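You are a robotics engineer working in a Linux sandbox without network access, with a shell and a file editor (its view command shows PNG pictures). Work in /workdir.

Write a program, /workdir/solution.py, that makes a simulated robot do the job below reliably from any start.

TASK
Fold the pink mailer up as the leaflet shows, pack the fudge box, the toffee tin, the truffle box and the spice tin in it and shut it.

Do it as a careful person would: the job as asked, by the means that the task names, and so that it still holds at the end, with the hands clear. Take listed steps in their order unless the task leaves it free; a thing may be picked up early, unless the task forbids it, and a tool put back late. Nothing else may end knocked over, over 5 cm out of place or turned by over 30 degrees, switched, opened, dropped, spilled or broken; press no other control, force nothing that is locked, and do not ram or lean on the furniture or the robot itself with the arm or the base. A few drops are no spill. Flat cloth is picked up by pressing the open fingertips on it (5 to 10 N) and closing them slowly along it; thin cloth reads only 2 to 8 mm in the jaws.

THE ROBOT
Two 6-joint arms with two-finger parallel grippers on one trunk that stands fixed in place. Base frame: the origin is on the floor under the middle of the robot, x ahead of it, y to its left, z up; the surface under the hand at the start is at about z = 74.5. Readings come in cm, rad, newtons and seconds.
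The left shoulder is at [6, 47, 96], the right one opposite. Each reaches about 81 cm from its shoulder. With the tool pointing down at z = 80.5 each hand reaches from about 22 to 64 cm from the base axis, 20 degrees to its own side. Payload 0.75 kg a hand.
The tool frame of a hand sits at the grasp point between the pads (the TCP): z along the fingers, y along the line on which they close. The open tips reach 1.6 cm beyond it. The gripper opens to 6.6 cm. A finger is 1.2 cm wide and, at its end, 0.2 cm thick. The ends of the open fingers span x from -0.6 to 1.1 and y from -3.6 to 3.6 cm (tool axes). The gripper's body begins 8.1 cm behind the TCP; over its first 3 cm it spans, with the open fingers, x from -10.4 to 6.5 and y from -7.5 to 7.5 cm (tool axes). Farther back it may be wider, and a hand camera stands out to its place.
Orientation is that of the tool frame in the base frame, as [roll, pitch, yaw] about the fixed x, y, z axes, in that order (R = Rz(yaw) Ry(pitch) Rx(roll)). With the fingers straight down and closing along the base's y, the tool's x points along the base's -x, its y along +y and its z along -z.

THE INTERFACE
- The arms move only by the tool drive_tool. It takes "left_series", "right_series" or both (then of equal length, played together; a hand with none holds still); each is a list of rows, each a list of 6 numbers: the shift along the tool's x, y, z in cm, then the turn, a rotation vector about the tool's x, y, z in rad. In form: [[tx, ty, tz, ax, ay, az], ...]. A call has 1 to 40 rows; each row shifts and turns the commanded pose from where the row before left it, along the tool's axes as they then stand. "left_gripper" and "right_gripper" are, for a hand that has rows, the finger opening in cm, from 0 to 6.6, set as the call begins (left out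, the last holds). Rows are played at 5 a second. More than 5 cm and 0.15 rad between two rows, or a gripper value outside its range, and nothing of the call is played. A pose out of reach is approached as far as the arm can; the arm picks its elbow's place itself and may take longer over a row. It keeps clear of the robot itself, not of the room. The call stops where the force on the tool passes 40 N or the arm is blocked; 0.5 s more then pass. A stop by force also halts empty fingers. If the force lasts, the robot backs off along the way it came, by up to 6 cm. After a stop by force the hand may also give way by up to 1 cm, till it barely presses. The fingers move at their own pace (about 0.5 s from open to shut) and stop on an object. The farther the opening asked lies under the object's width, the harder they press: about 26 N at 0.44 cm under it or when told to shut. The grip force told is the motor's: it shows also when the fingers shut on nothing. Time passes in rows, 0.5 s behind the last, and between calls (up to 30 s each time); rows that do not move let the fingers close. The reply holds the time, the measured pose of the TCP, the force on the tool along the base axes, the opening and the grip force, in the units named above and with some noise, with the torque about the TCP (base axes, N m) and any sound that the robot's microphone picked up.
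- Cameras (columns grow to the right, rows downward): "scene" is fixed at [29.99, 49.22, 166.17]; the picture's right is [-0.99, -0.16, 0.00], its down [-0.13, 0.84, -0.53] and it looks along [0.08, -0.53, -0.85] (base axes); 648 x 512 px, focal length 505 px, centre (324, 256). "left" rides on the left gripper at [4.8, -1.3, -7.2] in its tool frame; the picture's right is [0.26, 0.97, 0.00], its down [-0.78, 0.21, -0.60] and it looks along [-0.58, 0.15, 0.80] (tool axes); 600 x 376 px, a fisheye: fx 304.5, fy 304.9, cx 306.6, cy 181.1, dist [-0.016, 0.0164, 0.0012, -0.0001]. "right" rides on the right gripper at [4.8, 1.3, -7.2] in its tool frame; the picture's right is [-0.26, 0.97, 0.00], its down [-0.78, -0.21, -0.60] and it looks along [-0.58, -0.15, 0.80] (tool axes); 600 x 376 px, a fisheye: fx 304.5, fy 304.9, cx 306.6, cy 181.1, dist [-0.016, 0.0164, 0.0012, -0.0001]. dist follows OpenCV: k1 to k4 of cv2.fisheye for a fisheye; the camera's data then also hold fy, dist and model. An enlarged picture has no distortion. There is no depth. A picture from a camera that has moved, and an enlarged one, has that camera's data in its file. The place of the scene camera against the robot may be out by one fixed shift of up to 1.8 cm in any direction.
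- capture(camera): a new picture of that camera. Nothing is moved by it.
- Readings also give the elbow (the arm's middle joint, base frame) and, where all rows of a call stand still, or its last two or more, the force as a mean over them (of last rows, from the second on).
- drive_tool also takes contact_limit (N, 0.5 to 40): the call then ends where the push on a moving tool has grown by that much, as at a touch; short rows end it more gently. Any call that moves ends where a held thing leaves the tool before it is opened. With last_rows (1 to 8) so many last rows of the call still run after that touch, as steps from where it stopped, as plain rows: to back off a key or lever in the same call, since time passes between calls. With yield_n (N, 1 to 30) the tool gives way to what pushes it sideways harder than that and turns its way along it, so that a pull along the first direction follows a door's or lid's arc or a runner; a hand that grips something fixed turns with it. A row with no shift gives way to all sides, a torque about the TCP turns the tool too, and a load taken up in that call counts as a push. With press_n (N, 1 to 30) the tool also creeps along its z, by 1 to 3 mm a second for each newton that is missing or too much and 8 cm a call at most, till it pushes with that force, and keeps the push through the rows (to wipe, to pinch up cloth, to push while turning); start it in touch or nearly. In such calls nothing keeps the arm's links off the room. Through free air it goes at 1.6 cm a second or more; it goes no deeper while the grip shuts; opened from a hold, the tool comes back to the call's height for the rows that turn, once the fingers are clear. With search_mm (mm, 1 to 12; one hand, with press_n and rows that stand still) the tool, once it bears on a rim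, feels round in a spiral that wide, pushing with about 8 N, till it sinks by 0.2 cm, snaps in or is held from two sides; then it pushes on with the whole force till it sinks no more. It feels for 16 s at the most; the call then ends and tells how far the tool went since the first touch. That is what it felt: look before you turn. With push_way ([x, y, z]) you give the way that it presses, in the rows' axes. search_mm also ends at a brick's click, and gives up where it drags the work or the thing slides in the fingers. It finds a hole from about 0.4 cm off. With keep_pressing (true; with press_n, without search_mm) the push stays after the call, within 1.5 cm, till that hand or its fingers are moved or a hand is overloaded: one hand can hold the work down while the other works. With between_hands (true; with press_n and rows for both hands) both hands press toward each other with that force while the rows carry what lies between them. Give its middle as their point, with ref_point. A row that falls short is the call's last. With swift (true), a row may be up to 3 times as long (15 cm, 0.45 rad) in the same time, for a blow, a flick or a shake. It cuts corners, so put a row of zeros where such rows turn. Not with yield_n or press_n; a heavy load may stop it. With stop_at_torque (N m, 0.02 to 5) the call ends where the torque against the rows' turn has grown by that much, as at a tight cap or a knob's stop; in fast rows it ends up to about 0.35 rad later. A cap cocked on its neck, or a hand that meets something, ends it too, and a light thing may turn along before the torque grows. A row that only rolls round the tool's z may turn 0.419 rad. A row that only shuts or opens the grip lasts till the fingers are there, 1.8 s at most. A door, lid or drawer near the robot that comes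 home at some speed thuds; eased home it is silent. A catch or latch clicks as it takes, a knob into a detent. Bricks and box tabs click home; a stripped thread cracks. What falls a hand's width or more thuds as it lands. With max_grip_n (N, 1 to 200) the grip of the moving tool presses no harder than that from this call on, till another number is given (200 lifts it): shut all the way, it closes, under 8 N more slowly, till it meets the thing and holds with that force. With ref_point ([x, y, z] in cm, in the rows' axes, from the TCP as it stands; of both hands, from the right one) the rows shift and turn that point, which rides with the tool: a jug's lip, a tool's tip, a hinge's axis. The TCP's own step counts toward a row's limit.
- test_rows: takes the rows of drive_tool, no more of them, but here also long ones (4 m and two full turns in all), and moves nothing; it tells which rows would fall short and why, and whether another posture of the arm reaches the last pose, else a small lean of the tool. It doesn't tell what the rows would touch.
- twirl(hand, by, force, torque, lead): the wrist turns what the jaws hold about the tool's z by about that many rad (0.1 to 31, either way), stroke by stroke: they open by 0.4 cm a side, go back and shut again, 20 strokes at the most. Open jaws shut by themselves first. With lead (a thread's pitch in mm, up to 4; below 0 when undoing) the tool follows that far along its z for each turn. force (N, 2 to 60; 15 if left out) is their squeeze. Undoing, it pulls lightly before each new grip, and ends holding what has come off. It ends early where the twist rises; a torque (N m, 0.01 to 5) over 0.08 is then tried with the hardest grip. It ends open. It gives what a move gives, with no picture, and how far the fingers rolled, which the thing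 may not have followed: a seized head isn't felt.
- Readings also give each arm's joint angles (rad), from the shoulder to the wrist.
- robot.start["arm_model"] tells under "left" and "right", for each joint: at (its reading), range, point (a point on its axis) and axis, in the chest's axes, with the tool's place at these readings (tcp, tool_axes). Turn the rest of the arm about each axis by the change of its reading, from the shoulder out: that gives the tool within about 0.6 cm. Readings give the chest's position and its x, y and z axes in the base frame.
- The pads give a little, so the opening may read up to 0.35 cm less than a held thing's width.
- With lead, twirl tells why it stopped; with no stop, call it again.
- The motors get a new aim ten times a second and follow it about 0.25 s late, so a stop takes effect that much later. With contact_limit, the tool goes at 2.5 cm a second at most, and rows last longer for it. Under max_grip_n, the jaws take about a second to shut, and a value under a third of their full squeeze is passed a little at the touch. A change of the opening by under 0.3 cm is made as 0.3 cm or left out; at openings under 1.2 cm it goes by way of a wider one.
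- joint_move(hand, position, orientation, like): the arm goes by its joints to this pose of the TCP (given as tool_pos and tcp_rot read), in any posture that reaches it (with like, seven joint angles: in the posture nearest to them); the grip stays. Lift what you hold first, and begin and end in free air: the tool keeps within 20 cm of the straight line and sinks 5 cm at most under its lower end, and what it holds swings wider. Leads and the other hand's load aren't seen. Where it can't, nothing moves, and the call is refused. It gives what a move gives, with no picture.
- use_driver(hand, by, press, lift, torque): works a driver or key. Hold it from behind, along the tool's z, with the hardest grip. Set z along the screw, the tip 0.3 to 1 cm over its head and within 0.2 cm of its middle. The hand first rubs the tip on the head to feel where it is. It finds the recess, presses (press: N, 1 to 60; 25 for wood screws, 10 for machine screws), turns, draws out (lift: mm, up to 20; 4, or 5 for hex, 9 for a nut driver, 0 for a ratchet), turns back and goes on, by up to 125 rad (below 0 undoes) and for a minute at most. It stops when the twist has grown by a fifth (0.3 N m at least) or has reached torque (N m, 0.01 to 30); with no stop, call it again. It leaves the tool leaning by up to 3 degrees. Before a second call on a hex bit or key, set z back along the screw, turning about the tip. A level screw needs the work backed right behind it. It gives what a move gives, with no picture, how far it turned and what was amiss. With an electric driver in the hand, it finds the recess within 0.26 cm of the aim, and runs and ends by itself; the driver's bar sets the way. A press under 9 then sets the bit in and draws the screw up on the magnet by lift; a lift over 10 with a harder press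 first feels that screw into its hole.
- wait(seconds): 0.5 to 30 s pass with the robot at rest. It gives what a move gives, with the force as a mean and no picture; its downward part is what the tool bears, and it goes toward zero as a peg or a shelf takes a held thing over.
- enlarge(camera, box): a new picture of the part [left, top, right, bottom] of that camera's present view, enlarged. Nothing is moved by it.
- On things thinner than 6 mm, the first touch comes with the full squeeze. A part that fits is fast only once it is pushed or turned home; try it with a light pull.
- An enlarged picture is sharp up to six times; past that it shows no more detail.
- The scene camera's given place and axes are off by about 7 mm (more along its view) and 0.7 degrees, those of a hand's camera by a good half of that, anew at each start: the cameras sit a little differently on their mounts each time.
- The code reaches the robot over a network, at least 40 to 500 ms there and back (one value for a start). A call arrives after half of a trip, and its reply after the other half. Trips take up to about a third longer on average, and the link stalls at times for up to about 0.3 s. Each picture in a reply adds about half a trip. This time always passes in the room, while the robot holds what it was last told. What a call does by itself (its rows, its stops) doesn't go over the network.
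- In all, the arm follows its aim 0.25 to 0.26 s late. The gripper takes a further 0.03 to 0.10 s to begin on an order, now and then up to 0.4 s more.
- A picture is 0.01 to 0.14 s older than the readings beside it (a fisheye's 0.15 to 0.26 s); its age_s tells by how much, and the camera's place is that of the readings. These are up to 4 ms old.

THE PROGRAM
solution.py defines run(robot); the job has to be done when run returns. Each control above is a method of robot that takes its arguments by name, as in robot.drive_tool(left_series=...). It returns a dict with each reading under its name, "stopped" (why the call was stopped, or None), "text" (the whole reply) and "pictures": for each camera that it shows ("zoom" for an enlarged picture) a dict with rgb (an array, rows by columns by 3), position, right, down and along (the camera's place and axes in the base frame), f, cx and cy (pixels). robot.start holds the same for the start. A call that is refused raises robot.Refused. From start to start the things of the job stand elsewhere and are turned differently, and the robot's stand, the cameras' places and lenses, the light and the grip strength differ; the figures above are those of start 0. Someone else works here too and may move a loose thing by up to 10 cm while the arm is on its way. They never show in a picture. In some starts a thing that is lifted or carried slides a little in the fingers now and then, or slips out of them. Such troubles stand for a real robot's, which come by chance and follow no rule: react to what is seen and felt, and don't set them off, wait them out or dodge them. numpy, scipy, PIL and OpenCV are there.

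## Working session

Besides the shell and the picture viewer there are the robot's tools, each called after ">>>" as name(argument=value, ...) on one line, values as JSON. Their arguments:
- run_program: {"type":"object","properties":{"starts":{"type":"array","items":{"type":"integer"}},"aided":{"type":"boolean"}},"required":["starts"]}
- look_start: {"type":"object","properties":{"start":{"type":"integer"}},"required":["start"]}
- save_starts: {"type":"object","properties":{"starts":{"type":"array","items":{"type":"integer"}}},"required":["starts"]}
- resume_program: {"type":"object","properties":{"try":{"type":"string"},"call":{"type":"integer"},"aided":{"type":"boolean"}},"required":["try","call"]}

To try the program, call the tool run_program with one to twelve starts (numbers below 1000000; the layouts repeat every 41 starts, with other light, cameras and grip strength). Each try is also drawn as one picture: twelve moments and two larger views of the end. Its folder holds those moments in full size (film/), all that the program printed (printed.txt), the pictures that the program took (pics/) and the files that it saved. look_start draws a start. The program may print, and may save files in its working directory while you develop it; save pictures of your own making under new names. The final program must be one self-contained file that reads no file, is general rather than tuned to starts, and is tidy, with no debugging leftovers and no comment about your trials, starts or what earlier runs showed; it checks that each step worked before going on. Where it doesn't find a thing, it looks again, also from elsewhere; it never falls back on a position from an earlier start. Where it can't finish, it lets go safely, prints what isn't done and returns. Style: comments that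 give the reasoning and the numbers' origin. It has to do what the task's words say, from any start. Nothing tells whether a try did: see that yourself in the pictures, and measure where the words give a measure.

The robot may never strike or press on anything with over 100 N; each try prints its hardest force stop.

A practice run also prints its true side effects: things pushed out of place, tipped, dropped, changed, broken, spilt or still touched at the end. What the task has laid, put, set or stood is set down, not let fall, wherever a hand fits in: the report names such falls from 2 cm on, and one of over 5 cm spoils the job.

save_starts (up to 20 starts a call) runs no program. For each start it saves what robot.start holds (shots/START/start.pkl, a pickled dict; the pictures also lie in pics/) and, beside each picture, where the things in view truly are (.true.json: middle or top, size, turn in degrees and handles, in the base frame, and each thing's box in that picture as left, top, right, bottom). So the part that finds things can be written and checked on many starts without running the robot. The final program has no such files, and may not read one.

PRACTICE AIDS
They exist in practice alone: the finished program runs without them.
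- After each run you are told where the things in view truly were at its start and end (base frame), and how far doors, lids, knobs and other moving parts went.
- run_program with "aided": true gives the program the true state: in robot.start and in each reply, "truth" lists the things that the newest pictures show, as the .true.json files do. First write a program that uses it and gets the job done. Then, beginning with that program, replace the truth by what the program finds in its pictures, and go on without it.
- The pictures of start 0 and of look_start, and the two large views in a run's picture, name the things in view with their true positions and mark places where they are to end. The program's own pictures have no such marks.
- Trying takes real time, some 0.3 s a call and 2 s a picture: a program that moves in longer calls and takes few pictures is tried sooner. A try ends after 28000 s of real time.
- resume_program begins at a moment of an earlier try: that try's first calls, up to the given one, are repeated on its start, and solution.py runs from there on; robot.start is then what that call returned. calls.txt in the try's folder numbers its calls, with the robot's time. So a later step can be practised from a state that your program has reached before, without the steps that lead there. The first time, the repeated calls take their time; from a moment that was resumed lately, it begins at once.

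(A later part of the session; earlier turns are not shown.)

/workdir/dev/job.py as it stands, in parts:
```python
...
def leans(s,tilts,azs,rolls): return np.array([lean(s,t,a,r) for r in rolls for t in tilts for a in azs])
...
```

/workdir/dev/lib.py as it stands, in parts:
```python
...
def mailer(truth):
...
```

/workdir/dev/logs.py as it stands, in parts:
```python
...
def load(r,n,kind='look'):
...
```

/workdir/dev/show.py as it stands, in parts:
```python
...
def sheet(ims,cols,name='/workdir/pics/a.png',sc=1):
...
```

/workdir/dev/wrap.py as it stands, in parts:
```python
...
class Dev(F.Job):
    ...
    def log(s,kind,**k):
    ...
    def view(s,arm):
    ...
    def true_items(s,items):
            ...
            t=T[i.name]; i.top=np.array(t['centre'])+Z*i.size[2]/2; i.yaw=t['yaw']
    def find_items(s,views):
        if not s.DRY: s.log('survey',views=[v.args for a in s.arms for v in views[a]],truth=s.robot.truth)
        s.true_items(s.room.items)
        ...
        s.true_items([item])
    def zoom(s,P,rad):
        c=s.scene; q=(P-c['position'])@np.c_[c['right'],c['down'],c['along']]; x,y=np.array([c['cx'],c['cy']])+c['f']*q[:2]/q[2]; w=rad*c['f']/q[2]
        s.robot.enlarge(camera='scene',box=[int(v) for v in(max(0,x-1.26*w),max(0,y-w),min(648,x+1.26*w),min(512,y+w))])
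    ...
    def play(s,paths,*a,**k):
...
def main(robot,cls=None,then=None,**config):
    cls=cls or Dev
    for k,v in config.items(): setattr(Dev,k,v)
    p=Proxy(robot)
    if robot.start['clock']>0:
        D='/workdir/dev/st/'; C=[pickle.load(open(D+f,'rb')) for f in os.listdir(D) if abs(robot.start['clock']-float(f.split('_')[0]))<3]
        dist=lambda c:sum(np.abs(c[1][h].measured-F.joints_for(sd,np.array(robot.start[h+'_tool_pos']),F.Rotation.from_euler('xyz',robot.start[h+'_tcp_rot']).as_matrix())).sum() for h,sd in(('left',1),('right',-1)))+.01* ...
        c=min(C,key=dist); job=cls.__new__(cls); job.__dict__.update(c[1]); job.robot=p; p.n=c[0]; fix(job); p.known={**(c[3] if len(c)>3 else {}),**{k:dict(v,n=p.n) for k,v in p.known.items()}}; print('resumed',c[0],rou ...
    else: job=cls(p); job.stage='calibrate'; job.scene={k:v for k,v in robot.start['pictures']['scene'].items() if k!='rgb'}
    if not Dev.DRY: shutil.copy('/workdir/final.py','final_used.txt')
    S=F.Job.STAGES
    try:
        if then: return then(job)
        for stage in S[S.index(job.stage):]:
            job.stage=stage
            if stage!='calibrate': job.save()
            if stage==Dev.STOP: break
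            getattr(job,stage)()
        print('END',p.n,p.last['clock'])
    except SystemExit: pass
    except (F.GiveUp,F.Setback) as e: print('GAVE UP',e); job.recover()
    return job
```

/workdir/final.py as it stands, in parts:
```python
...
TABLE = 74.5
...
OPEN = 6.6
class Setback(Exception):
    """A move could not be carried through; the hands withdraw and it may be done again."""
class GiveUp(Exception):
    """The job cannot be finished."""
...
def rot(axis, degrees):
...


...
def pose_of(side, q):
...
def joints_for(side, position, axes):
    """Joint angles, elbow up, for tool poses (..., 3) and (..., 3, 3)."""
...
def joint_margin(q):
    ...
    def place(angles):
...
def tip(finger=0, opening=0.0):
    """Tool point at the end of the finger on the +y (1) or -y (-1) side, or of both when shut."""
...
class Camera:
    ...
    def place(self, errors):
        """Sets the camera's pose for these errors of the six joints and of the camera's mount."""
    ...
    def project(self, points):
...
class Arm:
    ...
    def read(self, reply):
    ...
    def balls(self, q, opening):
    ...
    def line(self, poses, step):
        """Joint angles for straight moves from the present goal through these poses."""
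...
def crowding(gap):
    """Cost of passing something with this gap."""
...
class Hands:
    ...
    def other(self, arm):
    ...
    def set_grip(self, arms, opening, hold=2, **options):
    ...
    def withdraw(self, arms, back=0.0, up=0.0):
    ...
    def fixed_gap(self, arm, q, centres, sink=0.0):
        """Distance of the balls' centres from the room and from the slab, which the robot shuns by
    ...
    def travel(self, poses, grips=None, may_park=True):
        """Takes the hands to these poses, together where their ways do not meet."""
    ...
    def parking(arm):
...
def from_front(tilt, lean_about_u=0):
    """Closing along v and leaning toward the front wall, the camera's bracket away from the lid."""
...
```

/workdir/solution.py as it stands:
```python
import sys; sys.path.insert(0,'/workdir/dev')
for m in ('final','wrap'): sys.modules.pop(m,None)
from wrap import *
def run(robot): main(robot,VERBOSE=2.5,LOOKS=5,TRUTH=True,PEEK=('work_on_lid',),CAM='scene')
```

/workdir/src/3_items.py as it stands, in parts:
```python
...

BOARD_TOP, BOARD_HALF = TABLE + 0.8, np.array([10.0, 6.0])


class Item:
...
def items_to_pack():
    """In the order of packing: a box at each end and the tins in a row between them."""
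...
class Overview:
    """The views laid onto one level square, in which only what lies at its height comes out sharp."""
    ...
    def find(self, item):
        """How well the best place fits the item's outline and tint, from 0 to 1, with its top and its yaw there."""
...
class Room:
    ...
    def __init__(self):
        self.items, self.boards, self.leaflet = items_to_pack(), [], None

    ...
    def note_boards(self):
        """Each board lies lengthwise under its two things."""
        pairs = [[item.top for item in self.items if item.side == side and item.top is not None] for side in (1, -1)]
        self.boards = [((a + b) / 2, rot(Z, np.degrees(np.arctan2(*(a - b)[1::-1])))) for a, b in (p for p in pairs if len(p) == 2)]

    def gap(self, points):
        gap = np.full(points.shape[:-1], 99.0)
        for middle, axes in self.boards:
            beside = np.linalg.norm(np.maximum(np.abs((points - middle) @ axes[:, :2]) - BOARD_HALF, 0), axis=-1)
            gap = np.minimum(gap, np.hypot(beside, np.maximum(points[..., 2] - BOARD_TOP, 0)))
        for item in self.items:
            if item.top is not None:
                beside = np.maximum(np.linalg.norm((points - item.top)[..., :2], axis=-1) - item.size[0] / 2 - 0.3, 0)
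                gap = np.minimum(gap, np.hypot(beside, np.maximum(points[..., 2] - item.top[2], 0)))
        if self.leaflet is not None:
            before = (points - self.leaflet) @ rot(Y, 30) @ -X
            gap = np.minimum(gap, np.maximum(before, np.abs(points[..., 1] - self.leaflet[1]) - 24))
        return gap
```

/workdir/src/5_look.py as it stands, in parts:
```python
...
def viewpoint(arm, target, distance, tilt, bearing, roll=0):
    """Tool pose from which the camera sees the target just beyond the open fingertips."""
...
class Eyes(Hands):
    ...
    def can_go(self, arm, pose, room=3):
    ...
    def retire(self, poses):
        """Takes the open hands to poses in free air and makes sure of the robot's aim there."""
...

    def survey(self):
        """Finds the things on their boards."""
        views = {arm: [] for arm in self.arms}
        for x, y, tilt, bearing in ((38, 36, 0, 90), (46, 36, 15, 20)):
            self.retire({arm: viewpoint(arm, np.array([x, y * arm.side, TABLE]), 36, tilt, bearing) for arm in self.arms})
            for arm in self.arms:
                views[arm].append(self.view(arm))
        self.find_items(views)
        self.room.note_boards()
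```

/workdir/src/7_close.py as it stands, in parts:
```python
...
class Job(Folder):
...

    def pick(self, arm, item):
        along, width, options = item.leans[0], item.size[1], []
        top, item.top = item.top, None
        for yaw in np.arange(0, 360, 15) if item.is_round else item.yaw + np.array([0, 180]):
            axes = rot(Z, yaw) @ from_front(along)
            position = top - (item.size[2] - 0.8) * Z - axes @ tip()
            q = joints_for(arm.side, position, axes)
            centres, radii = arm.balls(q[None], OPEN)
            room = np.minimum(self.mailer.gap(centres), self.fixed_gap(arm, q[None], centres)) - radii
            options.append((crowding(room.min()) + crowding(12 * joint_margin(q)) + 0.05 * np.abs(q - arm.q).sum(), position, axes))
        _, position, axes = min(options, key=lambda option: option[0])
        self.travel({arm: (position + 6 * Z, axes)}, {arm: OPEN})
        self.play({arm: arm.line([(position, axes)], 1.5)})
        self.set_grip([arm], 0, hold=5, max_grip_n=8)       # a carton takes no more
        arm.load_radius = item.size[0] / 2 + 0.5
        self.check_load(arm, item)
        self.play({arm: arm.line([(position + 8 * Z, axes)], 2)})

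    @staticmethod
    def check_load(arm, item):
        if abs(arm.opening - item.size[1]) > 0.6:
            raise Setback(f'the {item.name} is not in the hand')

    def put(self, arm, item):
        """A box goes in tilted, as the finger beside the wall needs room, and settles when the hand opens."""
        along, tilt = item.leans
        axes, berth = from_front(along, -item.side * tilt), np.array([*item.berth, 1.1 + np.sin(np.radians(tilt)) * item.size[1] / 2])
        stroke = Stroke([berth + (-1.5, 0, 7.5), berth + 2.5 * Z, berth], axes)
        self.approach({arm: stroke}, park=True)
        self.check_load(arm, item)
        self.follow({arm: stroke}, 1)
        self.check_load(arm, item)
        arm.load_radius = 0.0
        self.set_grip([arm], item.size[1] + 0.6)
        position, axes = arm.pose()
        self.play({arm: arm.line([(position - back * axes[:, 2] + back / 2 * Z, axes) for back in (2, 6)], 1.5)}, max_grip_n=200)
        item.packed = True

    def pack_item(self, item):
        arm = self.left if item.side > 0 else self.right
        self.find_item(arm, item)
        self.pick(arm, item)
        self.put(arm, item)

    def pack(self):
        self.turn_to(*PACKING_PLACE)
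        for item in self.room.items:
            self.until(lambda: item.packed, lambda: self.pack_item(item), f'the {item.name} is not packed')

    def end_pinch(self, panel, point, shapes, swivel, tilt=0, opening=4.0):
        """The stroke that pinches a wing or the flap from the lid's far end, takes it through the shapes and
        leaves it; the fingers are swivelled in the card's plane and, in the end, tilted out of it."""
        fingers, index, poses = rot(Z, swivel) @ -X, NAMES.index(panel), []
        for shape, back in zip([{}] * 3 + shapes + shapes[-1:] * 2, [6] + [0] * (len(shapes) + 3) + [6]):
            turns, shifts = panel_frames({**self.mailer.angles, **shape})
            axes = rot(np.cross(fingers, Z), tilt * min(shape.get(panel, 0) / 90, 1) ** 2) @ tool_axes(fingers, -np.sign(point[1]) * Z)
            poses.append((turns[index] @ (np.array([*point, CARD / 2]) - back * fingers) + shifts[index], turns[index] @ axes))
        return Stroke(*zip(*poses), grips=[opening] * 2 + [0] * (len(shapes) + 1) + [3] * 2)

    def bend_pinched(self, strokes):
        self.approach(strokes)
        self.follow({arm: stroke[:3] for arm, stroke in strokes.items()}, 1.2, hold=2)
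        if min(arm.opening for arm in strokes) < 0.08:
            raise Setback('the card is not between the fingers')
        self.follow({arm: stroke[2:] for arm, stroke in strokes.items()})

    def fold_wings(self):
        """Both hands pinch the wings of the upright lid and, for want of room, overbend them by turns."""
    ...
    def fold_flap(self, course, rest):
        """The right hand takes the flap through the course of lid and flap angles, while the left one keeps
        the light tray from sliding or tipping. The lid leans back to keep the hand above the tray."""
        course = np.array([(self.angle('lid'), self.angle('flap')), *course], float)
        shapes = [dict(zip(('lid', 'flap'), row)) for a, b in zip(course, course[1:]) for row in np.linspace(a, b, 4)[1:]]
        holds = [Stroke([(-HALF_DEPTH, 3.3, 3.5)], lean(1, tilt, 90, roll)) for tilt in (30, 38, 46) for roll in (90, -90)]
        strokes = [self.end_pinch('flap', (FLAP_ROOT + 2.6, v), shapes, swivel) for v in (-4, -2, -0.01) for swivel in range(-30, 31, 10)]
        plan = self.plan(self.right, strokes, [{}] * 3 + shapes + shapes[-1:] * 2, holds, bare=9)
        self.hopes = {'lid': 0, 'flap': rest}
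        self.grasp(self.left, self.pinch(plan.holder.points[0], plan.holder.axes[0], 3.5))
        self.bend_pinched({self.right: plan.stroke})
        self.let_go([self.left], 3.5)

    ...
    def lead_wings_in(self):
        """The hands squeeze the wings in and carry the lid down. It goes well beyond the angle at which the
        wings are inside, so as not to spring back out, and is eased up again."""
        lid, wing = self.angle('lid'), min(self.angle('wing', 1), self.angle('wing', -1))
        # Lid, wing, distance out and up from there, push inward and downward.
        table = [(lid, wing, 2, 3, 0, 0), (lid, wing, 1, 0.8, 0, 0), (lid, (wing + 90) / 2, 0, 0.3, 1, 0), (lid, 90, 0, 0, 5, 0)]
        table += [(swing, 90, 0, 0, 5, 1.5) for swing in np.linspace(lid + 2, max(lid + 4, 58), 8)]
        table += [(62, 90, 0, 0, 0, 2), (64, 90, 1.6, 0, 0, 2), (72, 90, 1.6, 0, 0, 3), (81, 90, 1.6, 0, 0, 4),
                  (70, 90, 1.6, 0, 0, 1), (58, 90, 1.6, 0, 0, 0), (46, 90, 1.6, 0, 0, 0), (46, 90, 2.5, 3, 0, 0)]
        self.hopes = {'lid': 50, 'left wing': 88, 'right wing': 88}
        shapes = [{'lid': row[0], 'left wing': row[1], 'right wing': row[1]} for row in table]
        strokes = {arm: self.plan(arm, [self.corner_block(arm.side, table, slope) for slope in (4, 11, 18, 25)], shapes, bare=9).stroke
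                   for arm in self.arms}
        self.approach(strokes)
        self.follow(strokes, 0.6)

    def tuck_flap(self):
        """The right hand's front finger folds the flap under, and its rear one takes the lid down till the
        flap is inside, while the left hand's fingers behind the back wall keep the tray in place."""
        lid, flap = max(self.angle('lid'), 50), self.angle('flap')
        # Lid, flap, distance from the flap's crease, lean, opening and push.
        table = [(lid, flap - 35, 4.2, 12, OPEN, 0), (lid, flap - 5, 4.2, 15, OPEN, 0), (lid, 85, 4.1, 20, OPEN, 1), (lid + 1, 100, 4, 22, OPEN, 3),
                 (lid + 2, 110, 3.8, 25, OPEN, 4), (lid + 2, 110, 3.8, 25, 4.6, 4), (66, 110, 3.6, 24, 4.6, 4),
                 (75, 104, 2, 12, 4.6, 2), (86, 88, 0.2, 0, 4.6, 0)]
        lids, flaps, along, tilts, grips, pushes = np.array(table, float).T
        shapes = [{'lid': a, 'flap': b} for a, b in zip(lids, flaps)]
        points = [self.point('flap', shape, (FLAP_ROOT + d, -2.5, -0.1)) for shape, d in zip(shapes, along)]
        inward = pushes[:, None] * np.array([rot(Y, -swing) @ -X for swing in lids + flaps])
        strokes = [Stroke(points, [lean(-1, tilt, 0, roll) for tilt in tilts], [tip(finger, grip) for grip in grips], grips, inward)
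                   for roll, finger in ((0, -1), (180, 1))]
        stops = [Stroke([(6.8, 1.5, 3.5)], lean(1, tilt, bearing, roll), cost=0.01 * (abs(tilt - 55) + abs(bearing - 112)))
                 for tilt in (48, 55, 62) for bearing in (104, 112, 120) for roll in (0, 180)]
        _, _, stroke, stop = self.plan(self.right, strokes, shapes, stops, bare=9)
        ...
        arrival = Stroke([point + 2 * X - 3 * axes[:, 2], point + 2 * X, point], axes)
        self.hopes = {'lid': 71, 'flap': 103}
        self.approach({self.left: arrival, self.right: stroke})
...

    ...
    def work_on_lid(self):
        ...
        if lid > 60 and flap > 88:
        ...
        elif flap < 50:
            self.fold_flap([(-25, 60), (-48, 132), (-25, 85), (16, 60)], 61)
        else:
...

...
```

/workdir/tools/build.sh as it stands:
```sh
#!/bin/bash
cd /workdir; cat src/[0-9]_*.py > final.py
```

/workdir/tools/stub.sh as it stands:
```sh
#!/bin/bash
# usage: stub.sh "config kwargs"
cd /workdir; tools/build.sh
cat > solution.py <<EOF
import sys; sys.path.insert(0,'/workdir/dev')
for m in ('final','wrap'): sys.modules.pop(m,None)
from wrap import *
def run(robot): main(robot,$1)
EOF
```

```bash
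cd /workdir; python3 - <<'EOF'
s=open('/workdir/src/5_look.py').read()
a=s.index('    def survey(self):')
s=s[:a]+'''    def spot(self, item, views, middle, reach):
        """Notes where the item lies, on a board or beside it, if the views show it near this middle."""
        match, top, yaw = max((Overview(views, np.r_[middle[:2], ground + item.size[2]], reach).find(item)
                               for ground in (BOARD_TOP, TABLE)), key=lambda result: result[0])
        if match > GOOD_MATCH:
            item.top, item.yaw = np.r_[top[:2], self.room.ground(top) + item.size[2]], yaw
        return match > GOOD_MATCH

    def scan(self, items):
        """Searches the table for these items from ever more places, each on its own side first."""
        views = []
        places = ((36, 33, 0, 90), (42, 36, 15, 20), (50, 38, 25, 60), (32, 26, 20, 20), (36, 16, 10, 60), (50, 18, 20, 45), (42, 50, 10, 20))
        for turn, (x, y, tilt, bearing) in enumerate(places):
            poses = {arm: viewpoint(arm, np.array([x, y * arm.side, TABLE]), 38, tilt, bearing) for arm in self.arms}
            poses = {arm: pose for arm, pose in poses.items() if self.can_go(arm, pose)}
            try:
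                self.retire(poses)
            except Setback:
                continue
            views += [self.view(arm) for arm in poses]
            for middle_y in (36, 0, -36)[:(turn > 0) + 2 * (turn > 3)]:
                items = [item for item in items if not self.spot(item, views[-8:], (42, middle_y * item.side), 24)]
            if not items:
                return
        raise GiveUp(f'the {items[0].name} was not found')

    def survey(self):
        self.scan(self.room.items)
        self.room.note_boards()

    def find_item(self, item):
        """Looks for the item round where it last was, from several sides because of glare, and then everywhere."""
        arm, views = self.arms[int(item.top[1] < 0)], []
        for posture in ((8, 20), (35, 90), (35, 10), (20, 60, -90), (50, 60)):
            pose = viewpoint(arm, item.top, 28, *posture)
            if self.can_go(arm, pose):
                self.retire({arm: pose, self.other(arm): self.parking(self.other(arm))})
                views.append(self.view(arm))
                if len(views) > 1 and self.spot(item, views, item.top, 13):
                    return
        self.scan([item])
'''
open('/workdir/src/5_look.py','w').write(s)
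s=open('/workdir/src/3_items.py').read()
s=s.replace("np.array([10.0, 6.0])\n","np.array([10.0, 6.0])\nGOOD_MATCH = 0.42       # the things themselves reach 0.55 and more, corners of boards and leaflet 0.3\n")
s=s.replace("        self.items, self.boards, self.leaflet = items_to_pack(), [], None","        self.items, self.boards, self.leaflet, self.in_hand = items_to_pack(), [], None, None")
a=s.index("        pairs = [[item.top"); b=s.index("        if self.leaflet is not None:")
s=s[:a]+'''        for side in (1, -1):
            a, b = (item.top for item in self.items if item.side == side)
            self.boards.append(((a + b) / 2, rot(Z, np.degrees(np.arctan2(*(a - b)[1::-1])))))

    def beside_boards(self, points):
        return np.min([np.linalg.norm(np.maximum(np.abs((points - middle) @ axes[:, :2]) - BOARD_HALF, 0), axis=-1)
                       for middle, axes in self.boards] + [np.full(points.shape[:-1], 99.0)], axis=0)

    def ground(self, point):
        return TABLE if self.boards and self.beside_boards(point) > 0 else BOARD_TOP

    def gap(self, points):
        gap = np.hypot(self.beside_boards(points), np.maximum(points[..., 2] - BOARD_TOP, 0))
        for item in self.items:
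            if item.top is not None and not item.packed and item is not self.in_hand:
                beside = np.maximum(np.linalg.norm((points - item.top)[..., :2], axis=-1) - item.size[0] / 2 - 0.3, 0)
                gap = np.minimum(gap, np.hypot(beside, np.maximum(points[..., 2] - item.top[2], 0)))
'''+s[b:]
open('/workdir/src/3_items.py','w').write(s)
s=open('/workdir/src/7_close.py').read()
a=s.index('    def pick(self'); b=s.index('    @staticmethod\n    def check_load')
s=s[:a]+'''    @staticmethod
    def item_grasp(item, yaw):
        """The hand leans as it will in the mailer, its fingertips 8 mm above the item's bottom."""
        axes = rot(Z, yaw) @ from_front(item.leans[0])
        return item.top - (item.size[2] - 0.8) * Z - axes @ tip(), axes

    def pick(self, arm, item):
        def cost(yaw):
            q = joints_for(arm.side, *self.item_grasp(item, yaw))
            centres, radii = arm.balls(q[None], OPEN)
            room = np.minimum(self.mailer.gap(centres), self.fixed_gap(arm, q[None], centres)) - radii
            return crowding(room.min()) + crowding(12 * joint_margin(q)) + 0.05 * np.abs(q - arm.q).sum()

        yaw = min(np.arange(0, 360, 15) if item.is_round else item.yaw + np.array([0, 180]), key=cost)
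        position, axes = self.item_grasp(item, yaw)
        self.travel({arm: (position - 7 * axes[:, 2], axes)}, {arm: OPEN})
        # A last picture shows that it is still there, and from so near the arm's errors hardly count.
        match, top, turn = Overview([self.view(arm)], item.top, 1.7).find(item)
        if match > 0.8 * GOOD_MATCH:
            item.top, yaw = top, yaw + (0 if item.is_round else (turn - yaw + 90) % 180 - 90)
        elif self.attempt % 2 == 0:         # seen there afresh, it is only lost in glare
            raise Setback(f'the {item.name} is not where it was')
        position, axes = self.item_grasp(item, yaw)
        self.play({arm: arm.line([(position - 3 * axes[:, 2], axes), (position, axes)], 1.5)})
        self.set_grip([arm], 0, hold=5, max_grip_n=8)       # a carton takes no more
        self.check_load(arm, item)
        arm.load_radius = item.size[0] / 2 + 0.5
        self.play({arm: arm.line([(position + 7 * Z, axes)], 2)})

'''+s[b:]
a=s.index('    def pack_item(self'); b=s.index('    def pack(self')
s=s[:a]+'''    def pack_item(self, item):
        self.find_item(item)
        if (np.abs((item.top - self.mailer.origin) @ self.mailer.axes)[:2] < (4, 7)).all():
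            item.packed = True      # it has slid out of the fingers into the mailer
            return
        arm, self.room.in_hand = self.arms[int(item.top[1] < 0)], item
        try:
            self.pick(arm, item)
            self.put(arm, item)
        except Setback:
            if arm.load_radius:
                item.top[:2] = arm.pose()[0][:2]
                self.put_aside(arm, item)
            raise
        finally:
            self.room.in_hand = None

    def put_aside(self, arm, item):
        """Sets a thing that is still in the hand back down on its board."""
        if abs(arm.opening - item.size[1]) < 0.6:
            middle, axes = self.room.boards[item.side < 0]
            item.top = np.r_[(middle + (-4.5 if item.is_round else 4.5) * axes[:, 0])[:2], BOARD_TOP + item.size[2]]
            position, axes = max((self.item_grasp(item, yaw) for yaw in range(0, 360, 45)),
                                 key=lambda pose: joint_margin(joints_for(arm.side, *pose)))
            self.withdraw([arm], up=4)
            self.travel({arm: (position + 6 * Z, axes)})
            self.play({arm: arm.line([(position, axes)], 1.2)})

'''+s[b:]
s=s.replace("(-25, 85), (16, 60)], 61)","(-25, 85), (6, 62)], 61)").replace("self.hopes = {'lid': 0, 'flap': rest}","self.hopes = {'lid': -5, 'flap': rest}")
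s=s.replace("self.hopes = {'lid': 71, 'flap': 103}","self.hopes = {'lid': 82, 'flap': 96}").replace("{'lid': 50, 'left wing': 88","{'lid': 48, 'left wing': 88")
open('/workdir/src/7_close.py','w').write(s)
s=open('/workdir/dev/wrap.py').read()
a=s.index('    def find_items(s,views):'); b=s.index('    def zoom(s')
s=s[:a]+'''    def scan(s,items):
        if s.DRY: return s.true_items(items)
        s.recent=[]
        try: super().scan(items)
        finally: s.log('survey',views=s.recent,truth=s.robot.truth)
        if s.robot.truth: print('scan',len(s.recent),*[i.top[:2]-s.robot.known[i.name]['centre'][:2] for i in items if i.name in s.robot.known])
    def find_item(s,item):
        if s.DRY: return s.true_items([item])
        s.recent=[]; b=item.top.copy()
        try: super().find_item(item)
        finally: s.log('item',views=s.recent,truth=s.robot.truth,name=item.name)
        print(f' found {item.name} {len(s.recent)}',item.top-b,item.name in s.robot.known and item.top[:2]-s.robot.known[item.name]['centre'][:2],end=' ')
    def pick(s,arm,item):
        if s.DRY: s.attempt=1; s.view=lambda arm:None; O=F.Overview; F.Overview=lambda *a:type('o',(),{'find':lambda *a:(0,0,0)})()
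        s.recent=[]; b=item.top.copy()
        try: super().pick(arm,item)
        finally:
            if s.DRY: F.Overview=O; del s.view
            else: s.log('hover',views=s.recent,truth=s.robot.truth,name=item.name); print('hover',item.top[:2]-b[:2],arm.opening,end=' ')
'''+s[b:]
s=s.replace("job.robot=p; p.n=c[0];","job.robot=p; p.n=c[0]; job.room.__dict__.setdefault('in_hand',None); [i.__dict__.setdefault('tint',j.tint) for i,j in zip(job.room.items,F.items_to_pack())];")
open('/workdir/dev/wrap.py','w').write(s)
EOF
tools/build.sh; tools/py tools/dry.py 3 2>&1 | cut -c1-400 | tail -12
```

```text
== 3
pry 0 l22.2 l0.5 r1.3 r0.6: tilt 1 l22.2 l0.5 r1.3: drag 0: pry 0 l0.4 l0.2 r0.4 r0.2: tilt 1 l0.4 r0.4 r0.2: bend_front_plan 2 l0.6 r0.6: fold_ear 0 l0.5: fold_ear 0 l0.4: fold_ear 0 r0.5: fold_ear 0 r0.5: lift_side 0 l0.2: lift_side 1 l0.5: lift_side 0 r0.2: lift_side 1 r0.6: turn 0: turn 0 r0.3 r0.1: lock_second_side 0 l0.6 l0.1: turn 0: pack_item 1: pack_item 1: pack_item 1: pack_item 1: fold_
 cpu 42
```

```bash
cd /workdir; cat runs/125_start12/printed.txt | cut -c1-190; cat runs/123_start5/printed.txt | cut -c1-160 | tail -42
```

```text
calibrated 19 36.0 [26.   0.4  1.2] [26.0,0.0,1] 
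   [-0.7  0.5  0.   2.4 -0.7 -3.3] [-0.7  0.1  0.6] lag [[-3, -13, -6, -12, -2, -4], [4, 17, 9, -5, 2, 9]]
   [-0.4  0.1 -0.5  2.2  0.4  3.3] [ 0.3 -0.3  0.2] lag [[-3, -13, -4, 9, -2, -14], [2, 16, 7, 9, 6, -1]]
pry 0 l1.4 l0.4 r1.3 r0.5:  45 t89 [25.9,0.0,1] RW=25 | 0.69  
tilt 1 l1.4 l0.5 r1.3:  58 t125 [25.0,0.1,-1] back=43~ lid=8 RW=-4 | 0.75 [ 0.2  0.5 -0.2] 
drag 0:  65 t144 [34.6,3.2,0]  | 0.71 [-0.   0.6 -0.4] 
pry 0 l0.4 l0.2 r0.5 r0.2:  85 t186 [34.6,3.1,0]  | 0.62 [-0.1  0.6 -0.2] 
pry 1 l0.4 l0.3 r0.6 r0.3:  105 t232 [34.6,3.0,1]  | 0.70 [-0.1  0.5 -0.4] 
pry 2 l0.4 l0.2 r0.5 r0.2:  125 t276 [34.5,2.9,1] LF=9 | 0.68 [-0.1  0.5 -0.3] 
tilt 3 l0.4 r0.5 r0.2:  137 t305 [34.5,2.9,1] front=9 LF=23 | 0.61 [ 0.   0.5 -0. ] 
   NOTE 141 ['right hand out of reach, approached as far as the arm can: row 2 (row 2: the arm would meet the robo']
bend_front_plan 4 l1.0 r0.9: Trying again: an arm fell short
   NOTE 144 ['right hand out of reach, approached as far as the arm can: row 1 (row 1: the arm would meet the robo']
   anchor left [ -7  -5  -9 -15   9   0] [-2  0 -3 -3  2 -2]
   anchor right [  5   5 -14   2   8   9] [2 5 0 0 1 1]
 149 t330 [35.9,3.3,8]  | 0.73  
bend_front_plan 5 l0.8 r0.5:  157 t358 [35.2,4.2,17] front=42 | 0.71  
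fold_ear 0 l0.5:  165 t384 [35.3,4.3,16] LB=80 | 0.63 [-0.3  0.5 -0.1] 
   NOTE 169 ['left hand out of reach, approached as far as the arm can: row 4 (row 4: the arm would meet the robot']
fold_ear 0 l0.8: Trying again: an arm fell short
   NOTE 174 ['right hand out of reach, approached as far as the arm can: row 17 (row 17: the arm would meet the ro']
 176 t410 [35.0,3.0,16]  | 0.36  VIS LF=36/23
fold_ear 1 l0.9:    anchor left [ -4  -5   0  -1  -2 -13] [-3  2  0 -2 -2  2]
   anchor right [ 22   1   9   0 -10 -16] [ 4  1  9  0 -4  1]
 186 t441 [34.3,3.2,16] front=37 LF=77 | 0.42 ±LF12  VIS LF=31/77
fold_ear 0 r0.5:  194 t467 [34.2,3.3,16] RB=86 | 0.64  
   NOTE 198 ['stopped in row 7 (left hand): the force on the tool passed its limit at 41 N (the readings are from ']
fold_ear 0 r0.4: Trying again: stopped in row 7 (left hand): the force on the tool passed its limit at 41 N (the readings are from after the stop); the commanded pose is now the measured one
 205 t490 [34.4,3.8,15]  | 0.66  
fold_ear 1 r0.4:  213 t513 [34.4,4.1,15] RF=82 | 0.70  
lift_side 0 l0.3:  233 t556 [34.4,3.8,15]  | 0.65 [-0.   0.6 -1.3] 
 236 t562 [34.4,3.8,15]  | 0.67 [-0.1  0.6 -1. ] 
lift_side 1 l0.3:  256 t607 [34.4,3.6,14]  | 0.66 [-0.   0.6 -0.7] 
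 259 t614 [34.4,3.6,14]  | 0.67 [-0.   0.6 -0.5] 
   NOTE 265 ['stopped in row 5 (left hand): the force on the tool passed its limit at 40 N (the readings are from ']
lift_side 2 l0.2: Trying again: stopped in row 5 (left hand): the force on the tool passed its limit at 40 N (the readings are from after the stop); the commanded pose is now the measured on
 272 t642 [34.4,3.6,14]  | 0.67 [ 0.   0.6 -0.8] 
 275 t647 [34.4,3.6,14]  | 0.65 [ 0.   0.5 -0.8] 
lift_side 3 l0.3:  295 t690 [34.5,3.3,14]  | 0.67 [-0.   0.6 -1.1] 
 298 t697 [34.5,3.3,14]  | 0.67 [-0.   0.6 -0.9] 
lift_side 4 l0.3:  318 t742 [34.5,3.1,13]  | 0.63 [ 0.1  0.6 -0.4] 
 321 t748 [34.5,3.1,13]  | 0.64 [ 0.   0.6 -0.2] 
lift_side 5 l0.2:  341 t794 [34.6,3.0,13] LT=6 | 0.67 [-0.   0.5 -0.7] 
 344 t798 [34.6,3.0,13] LT=6 | 0.63 [-0.1  0.5 -0.7] 
lift_side 6 l1.1:  352 t828 [34.8,2.4,13] front=31 back=32 LO=24 LT=47 LI=20 | 0.52 [-0.1  0.5 -0.7] 
 355 t833 [34.8,2.4,13] front=31 back=32 LO=24 LT=47 LI=20 | 0.51 [-0.   0.5 -0.6] VIS LT=36/47 LI=30/20
lift_side 7 l1.1:  363 t863 [34.8,2.4,13] LO=30 | 0.52 [-0.1  0.6 -0.8] 
 366 t868 [34.8,2.4,13] LO=30 | 0.50 [-0.1  0.5 -0.8] 
GAVE UP a side wall does not come up
     255 push l[-5.7 -2.7  3.5]g0.2 [23.2,-0.3,180 TILT1] LF=88 RO=50 RB=87 RF=88
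 257 t596 [23.2,-0.3,180 TILT1] LB=88~ LF=88 RB=87 | 0.58  VIS RB=82/87
   NOTE 259 ['stopped in row 11 (right hand): the force on the tool passed its limit at 40 N (the readings are fro']
     260 let_go r[ 0.7 12.4  7.7]g1.9 [23.4,0.3,180 TILT3] LO=67 LT=5 LI=2 LW=12 RB=84
     263 carry l[-14.7  -2.2   3.4]g0.2 [32.1,-1.1,181] front=86 back=53 LB=80 LF=84 RB=81 RF=83
turn 0 r0.3: Trying again: stopped in row 11 (right hand): the force on the tool passed its limit at 40 N (the readings are from after the stop); the commanded 
 270 t622 [32.3,0.8,187] front=52 back=58 LB=80 RB=81 RF=78 | 0.49  VIS back=52/58 RB=87/81 RF=85/78
     272 follow l[-7.5 -3.1  2.2]g6.6 [32.3,0.8,187] back=52
     273 follow l[-6.  -3.1  2.4]g0.3 [32.6,0.6,191 TILT1] front=83 back=51
     274 carry l[ 2.2 -2.8  2.6]g0.2 [24.4,-0.2,185 TILT2] front=86 back=88 RB=85 RF=83 RW=5
     275 push l[-6.7 -3.1  2.7]g0.2 [24.2,-0.3,184 TILT2] front=86 RB=86 RF=83
     276 push l[-6.6 -3.1  2.7]g0.2 [24.1,-0.3,184 TILT2] front=86 RB=86 RF=83
 278 t643 [24.1,-0.3,184 TILT2] LB=87~ | 0.68  VIS front=93/86
     280 follow r[1.3 9.6 8.9]g0.0 [24.1,-0.3,184 TILT2] LO=85 LF=89
     281 follow r[1.  7.6 3.9]g3.8 [24.1,-0.2,184 TILT2] LO=91 LT=96 LI=34 LB=95 LF=94
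   NOTE 282 ['stopped in row 4 (right hand): the held thing left the tool; the commanded pose is now the measured ']
     283 follow r[1.1 8.  1.5]g3.0 [24.2,-0.1,184 TILT2] LO=90 LT=99 LI=58 LB=90 LF=91
     284 follow r[1.2 8.7 1.7]g1.6 [24.2,-0.1,184 TILT2] LO=89 LT=75 LI=96 LB=89 LF=89
     285 set_grip r[1.1 9.  1.6]g0.8 [24.2,0.0,184 TILT2] LO=90 LT=72 LI=108 LB=90 LF=90
     286 let_go r[1.2 9.  1.6]g4.1 [24.2,0.0,184 TILT2] LO=90 LT=77 LI=102 LB=90 LF=90
 289 t672 [24.2,-0.1,184 TILT2] LO=90 LT=79 LI=100 LF=90 | 0.49  VIS front=93/86
   NOTE 291 ['heard: click, click']
     291 follow r[-2.5  8.5  6.4]g0.0 [24.2,-0.1,184 TILT2] LT=92 LI=88
     294 carry l[-14.6  -2.1   2.5]g0.2 [32.8,-0.1,184 TILT1] LT=92 LI=87
     295 let_go l[-5.5 -2.8  2.7]g6.6 [32.7,-0.1,185] LT=92 LI=87
lock_at_slab 1 r0.3 r0.1:  299 t693 [32.7,-0.1,185] LT=92 LI=87 RW=1 | 0.65  VIS LT=77/92 LI=99/87
     301 follow r[-1.5  9.   3.3]g4.0 [32.7,-0.1,185] 
     302 follow r[-1.5  9.   3.2]g0.8 [32.7,-0.1,185] 
     303 push r[-1.5  9.   3.2]g0.8 [32.7,-0.1,185] 
 305 t708 [32.7,-0.1,185]  | 0.76  
     307 follow l[ 1.4 -9.7  8.7]g0.0 [32.7,-0.1,185] RO=83 RB=89
     308 follow l[ 1.5 -7.2  3.6]g3.8 [32.7,-0.3,185] RO=90 RT=99 RI=31 RB=90 RF=90
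   NOTE 309 ['stopped in row 3 (left hand): the held thing left the tool; the commanded pose is now the measured o']
     310 follow l[ 1.7 -7.6  1.1]g3.0 [32.7,-0.4,185] RO=90 RT=99 RI=60 RB=90 RF=90
     311 follow l[ 1.7 -8.7  1.1]g1.0 [32.7,-0.3,185] RO=90 RT=69 RI=110 RB=90 RF=90
     312 set_grip l[ 1.7 -8.8  1.1]g0.8 [32.7,-0.2,185] RO=90 RT=73 RI=107 RB=90 RF=90
     313 let_go l[ 1.4 -8.9  1. ]g4.0 [32.7,-0.2,185] RO=90 RT=77 RI=102 RB=90 RF=90
 316 t733 [32.7,-0.3,185] RO=90 RT=78 RI=101 | 0.67  VIS RT=-5/78 RI=-7/101 RF=84/90
   NOTE 318 ['heard: click, click']
     318 follow l[-2.4 -8.5  6.2]g0.0 [32.7,-0.3,185] RT=90 RI=90 RB=90
     320 let_go r[-1.7  8.9  3.1]g3.9 [32.7,-0.3,185] RT=90 RI=89
lock_second_side 0 l0.8 l0.2:  324 t754 [32.7,-0.3,185] RT=90 RI=89 RB=90 | 0.71  VIS RB=80/90
```

```bash
cd /workdir; ls runs/*/cal*.pkl; cat > dev/tips.py <<'EOF'
from logs import *
ims=[]
for r,n in(('125_start12',19),('125_start3',21)):
    d=load(r,n,'cal')
    for side in(1,-1):
        v=[v for v in d['V'] if v.arm.side==side][-1]; a=v.arm; v.place(a.errors); p,R=F.pose_of(side,v.joints+a.errors[:6]); print(a.name,a.opening,a.errors[6:9],np.degrees(a.errors[9:]))
        for f in(1,-1):
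            P=np.array([(x,f*y,1.6) for x in(-.6,.25,1.1) for y in(3.3,3.55)]); px=v.project(p+P@R.T); c=px.mean(0).astype(int)
            im=cv2.resize(v.rgb[c[1]-30:c[1]+50,c[0]-40:c[0]+40,::-1],None,fx=4,fy=4,interpolation=cv2.INTER_CUBIC)
            for q in px: cv2.circle(im,tuple(((q-c+(40,30)+.5)*4).astype(int)),2,(0,255,0),-1)
            ims.append(im)
sheet(ims,4)
EOF
tools/py dev/tips.py
```

```text
runs/107_start11/cal.pkl
runs/107_start3/cal.pkl
runs/108_start5/cal022.pkl
runs/109_start5/cal022.pkl
runs/125_start12/cal019.pkl
runs/125_start3/cal021.pkl
left 6.59 [-0.7  0.2  0.6] [-0.3  0.4 -0. ]
right 6.59 [ 0.2 -0.3  0.3] [ 0.  -0.1  0.1]
left 6.6 [ 0.  -0.   0.2] [ 0.1  0.1 -0. ]
right 6.6 [0.2 0.4 0.1] [ 0.3  0.3 -0.1]
```

View /workdir/pics/a.png

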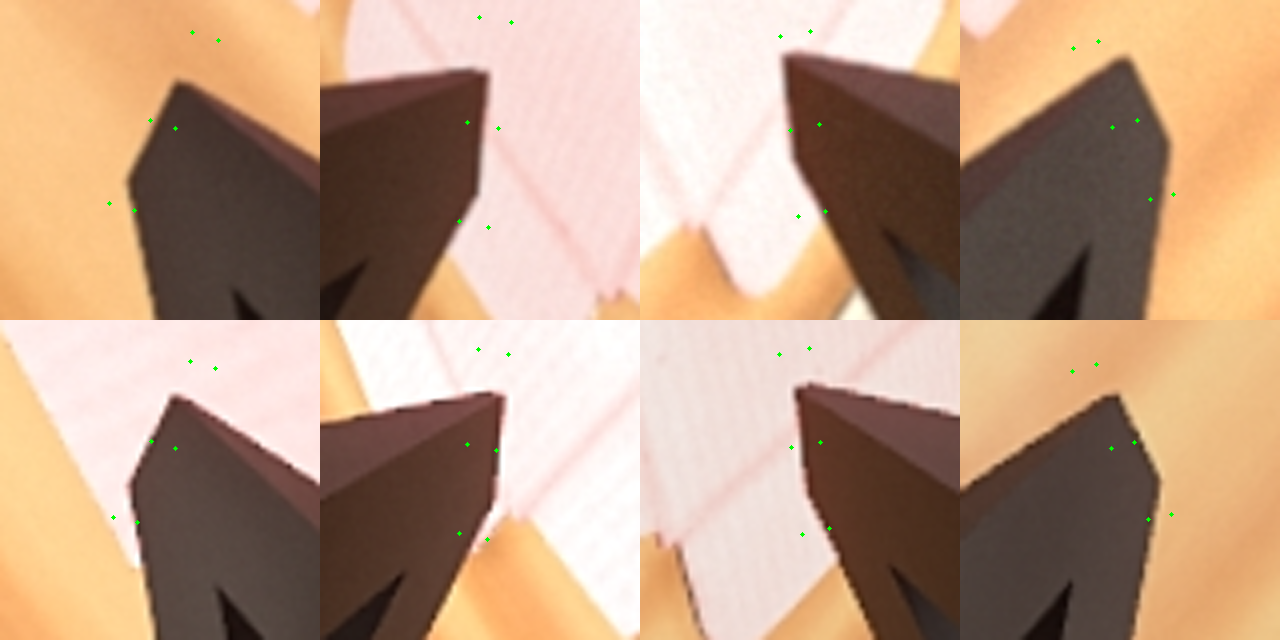

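```bash
cd /workdir; tools/stub.sh "VERBOSE=2.5,LOOKS=1,TRUTH=True,PEEK=('pry',),CAM='hand',FORCES=True"
```

```text
(no output)
```

>>> resume_program(try="125_start12", call=213, aided=true)

```text
start 12: the program ran to its end; ended at 549 s after 20 calls; force stops 2, the hardest at 41 N; side effects: none; picture: runs/128_start12/film.png
truly, at the start (base frame, cm): pink mailer middle [26.0, 0.0, 74.6], turned -89.0 degrees; fudge box middle [28.1, 47.3, 76.3], turned -178.0 degrees; pink mailer inside top [26.4, 0.0, 74.8], turned -89.0 degrees; toffee tin middle [27.8, 38.3, 76.3], turned 171.0 degrees; truffle box middle [35.9, -30.6, 76.3], turned 111.0 degrees; spice tin middle [27.3, -33.3, 76.3], turned 100.0 degrees; pink mailer right back ear middle [34.6, -11.3, 74.6], turned to 0.0 degrees (shut 90.0, open 0.0); pink mailer right outer wall middle [26.2, -12.3, 74.6], turned to -0.0 degrees (shut 90.0, open 0.0); pink mailer right lid wing middle [43.2, -10.0, 74.6], turned to 0.0 degrees (shut 90.0, open 0.0); pink mailer right wall top middle [26.3, -15.5, 74.6], turned to 0.0 degrees (shut 90.0, open 0.0); pink mailer back wall middle [34.5, 0.2, 74.6], turned to -0.0 degrees (shut 90.0, open 0.0); pink mailer right inner wall middle [26.4, -18.7, 74.6], turned to 0.0 degrees (shut 90.0, open 0.0); pink mailer lid middle [42.9, 0.4, 74.6], turned to -0.0 degrees (shut 90.0, open 0.0); pink mailer right front ear middle [17.8, -11.7, 74.6], turned to -0.0 degrees (shut 90.0, open 0.0); pink mailer front wall middle [17.4, -0.2, 74.6], turned to 0.0 degrees (shut 90.0, open 0.0); pink mailer tuck flap middle [50.9, 0.6, 74.6], turned to -0.0 degrees (shut 90.0, open 0.0)
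truly, at the end (base frame, cm): pink mailer middle [34.4, 4.0, 74.6], turned -75.0 degrees; fudge box middle [28.1, 47.3, 76.3], turned -178.0 degrees; pink mailer inside top [34.8, 4.1, 74.8], turned -75.0 degrees; toffee tin middle [27.8, 38.3, 76.3], turned 171.0 degrees; truffle box middle [35.9, -30.6, 76.3], turned 111.0 degrees; spice tin middle [27.3, -33.3, 76.3], turned 100.0 degrees; pink mailer left lid wing middle [45.5, 17.6, 82.2], turned to 0.3 degrees (shut 90.0, open 0.0); pink mailer left front ear middle [25.7, 11.6, 78.2], turned to 76.6 degrees (shut 90.0, open 0.0); pink mailer left back ear middle [38.1, 14.8, 78.3], turned to 79.2 degrees (shut 90.0, open 0.0); pink mailer left inner wall middle [29.6, 22.1, 74.7], turned to 0.0 degrees (shut 90.0, open 0.0); pink mailer front wall middle [26.7, 2.0, 76.3], turned to 35.3 degrees (shut 90.0, open 0.0); pink mailer left wall top middle [30.4, 19.0, 74.7], turned to -0.0 degrees (shut 90.0, open 0.0); pink mailer left outer wall middle [31.3, 15.9, 74.7], turned to 0.0 degrees (shut 90.0, open 0.0); pink mailer right front ear middle [30.5, -6.7, 78.3], turned to 81.7 degrees (shut 90.0, open 0.0); first sweets board middle [28.0, 42.8, 74.9], turned 178.0 degrees; pink mailer lid middle [48.1, 7.6, 82.1], turned to 6.5 degrees (shut 90.0, open 0.0)
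truly, parts that move: pink mailer right back ear turns from 90 (shut) to 0 (open) degrees: 0 at the start, 0 to 85.7 on the way, 85.5 at the end; pink mailer right outer wall turns from 90 (shut) to 0 (open) degrees: -0 at the start, -0 to 0.3 on the way, 0.2 at the end; pink mailer right lid wing turns from 90 (shut) to 0 (open) degrees: 0 at the start, -27.6 to 60.9 on the way, -3.6 at the end; pink mailer right wall top turns from 90 (shut) to 0 (open) degrees: 0 at the start, -0.1 to 0 on the way, -0.1 at the end; pink mailer back wall turns from 90 (shut) to 0 (open) degrees: -0 at the start, -0.1 to 39.8 on the way, 38.1 at the end; pink mailer right inner wall turns from 90 (shut) to 0 (open) degrees: 0 at the start, 0 to 0.1 on the way, 0.1 at the end; pink mailer lid turns from 90 (shut) to 0 (open) degrees: -0 at the start, -0 to 8 on the way, 6.5 at the end; pink mailer right front ear turns from 90 (shut) to 0 (open) degrees: -0 at the start, -0 to 81.7 on the way, 81.7 at the end
resumed 213 0.02 raise_sides [34.3,4.5,14] front=36 back=37 lid=8 LB=81 LF=78 RB=86 RF=82 RW=-3
     216 follow r[-0.  -3.1  0.5]g0.0 [34.4,4.1,15]  rF[-2. -2. 18.] lag[  0 -37  -6   1  -8   3]
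     218 push r[ 0.  -3.1  0.5]g0.0 [34.4,4.1,15]  rF[11. 19. 30.] lag[  1 -59 -22   0 -16  -1]
     220 follow l[-1.  18.9  2.3]g6.6 [34.4,4.0,15]  lF[-8.  6.  5.] lag[ -2 -17  10  -1   5  -2]
     222 lift_edge l[-1.4 19.3  1. ]g6.6 [34.4,4.0,15]  lF[-8.  9. 24.] lag[ -2 -38   6  -9   1   1]
   NOTE 223 ['stopped in row 4 (left hand): the force on the tool passed its limit at 40 N (the readings are from ']
lift_side 0 l0.3: Trying again: stopped in row 4 (left hand): the force on the tool passed its limit at 40 N (the readings are from after the stop); the commanded pose is now the measured one
 230 t541 [34.4,4.0,15]  | 0.68 [ 0.   0.6 -1. ] 
 233 t547 [34.4,4.0,15]  | 0.69 [-0.1  0.6 -0.8]
```

```bash
cd /workdir; ls runs/128_start12/pics | head -30; cat tools/mont.py | head -20; sed -n '1,12p' runs/128_start12/calls.txt | cut -c1-200; tail -22 runs/128_start12/calls.txt | head -14 | cut -c1-420
```

```text
255_right.json
255_right.png
258_zoom.json
258_zoom.png
260_zoom.json
260_zoom.png
262_zoom.json
262_zoom.png
264_zoom.json
264_zoom.png
272_left.json
272_left.png
273_right.json
273_right.png
275_left.json
275_left.png
276_right.json
276_right.png
import sys, cv2, numpy as np, glob, os
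# usage: mont.py run cols scale patterns...   (run: 'last' or number)
run=sys.argv[1]; cols=int(sys.argv[2]); sc=float(sys.argv[3])
ds=sorted(glob.glob('/workdir/runs/*'))
d=ds[-1] if run=='last' else [x for x in ds if os.path.basename(x).startswith(run)][-1]
fs=[]
for p in sys.argv[4:]: fs+=sorted(glob.glob(f'{d}/pics/{p}*.png')) or sorted(glob.glob(f'{d}/{p}*.png'))
ims=[]
for f in fs:
    a=cv2.imread(f); a=cv2.resize(a,None,fx=sc,fy=sc,interpolation=cv2.INTER_AREA if sc<1 else cv2.INTER_CUBIC)
    cv2.putText(a,os.path.basename(f)[:-4],(3,14),0,.5,(0,255,0),1); ims.append(a)
rows=[]
for k in range(0,len(ims),cols):
    r=ims[k:k+cols]; h=max(a.shape[0] for a in r)
    rows.append(np.hstack([np.pad(a,((0,h-a.shape[0]),(0,0),(0,0))) for a in r]))
w=max(r.shape[1] for r in rows)
cv2.imwrite('/workdir/pics/a.png',np.vstack([np.pad(r,((0,0),(0,w-r.shape[1]),(0,0))) for r in rows]))
print(d,len(ims))
1 1.4 s drive_tool
2 1.9 s capture
3 2.7 s capture
4 6.7 s drive_tool
5 7.1 s capture
6 7.9 s capture
7 11.4 s drive_tool
8 15.8 s drive_tool
9 16.2 s capture
10 17.1 s capture
11 25.6 s drive_tool
12 26.0 s capture
212 513.3 s capture
213 513.9 s capture
214 519.3 s drive_tool
215 521.7 s drive_tool
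216 522.1 s enlarge
217 523.5 s drive_tool
218 523.9 s enlarge
219 525.9 s drive_tool
220 526.4 s enlarge
221 528.5 s drive_tool
222 529.0 s enlarge
223 530.9 s drive_tool
224 532.3 s drive_tool
225 534.2 s drive_tool
```

```bash
cd /workdir; tools/py tools/mont.py 128 2 1 262 264
```

```text
/workdir/runs/128_start12 2
```

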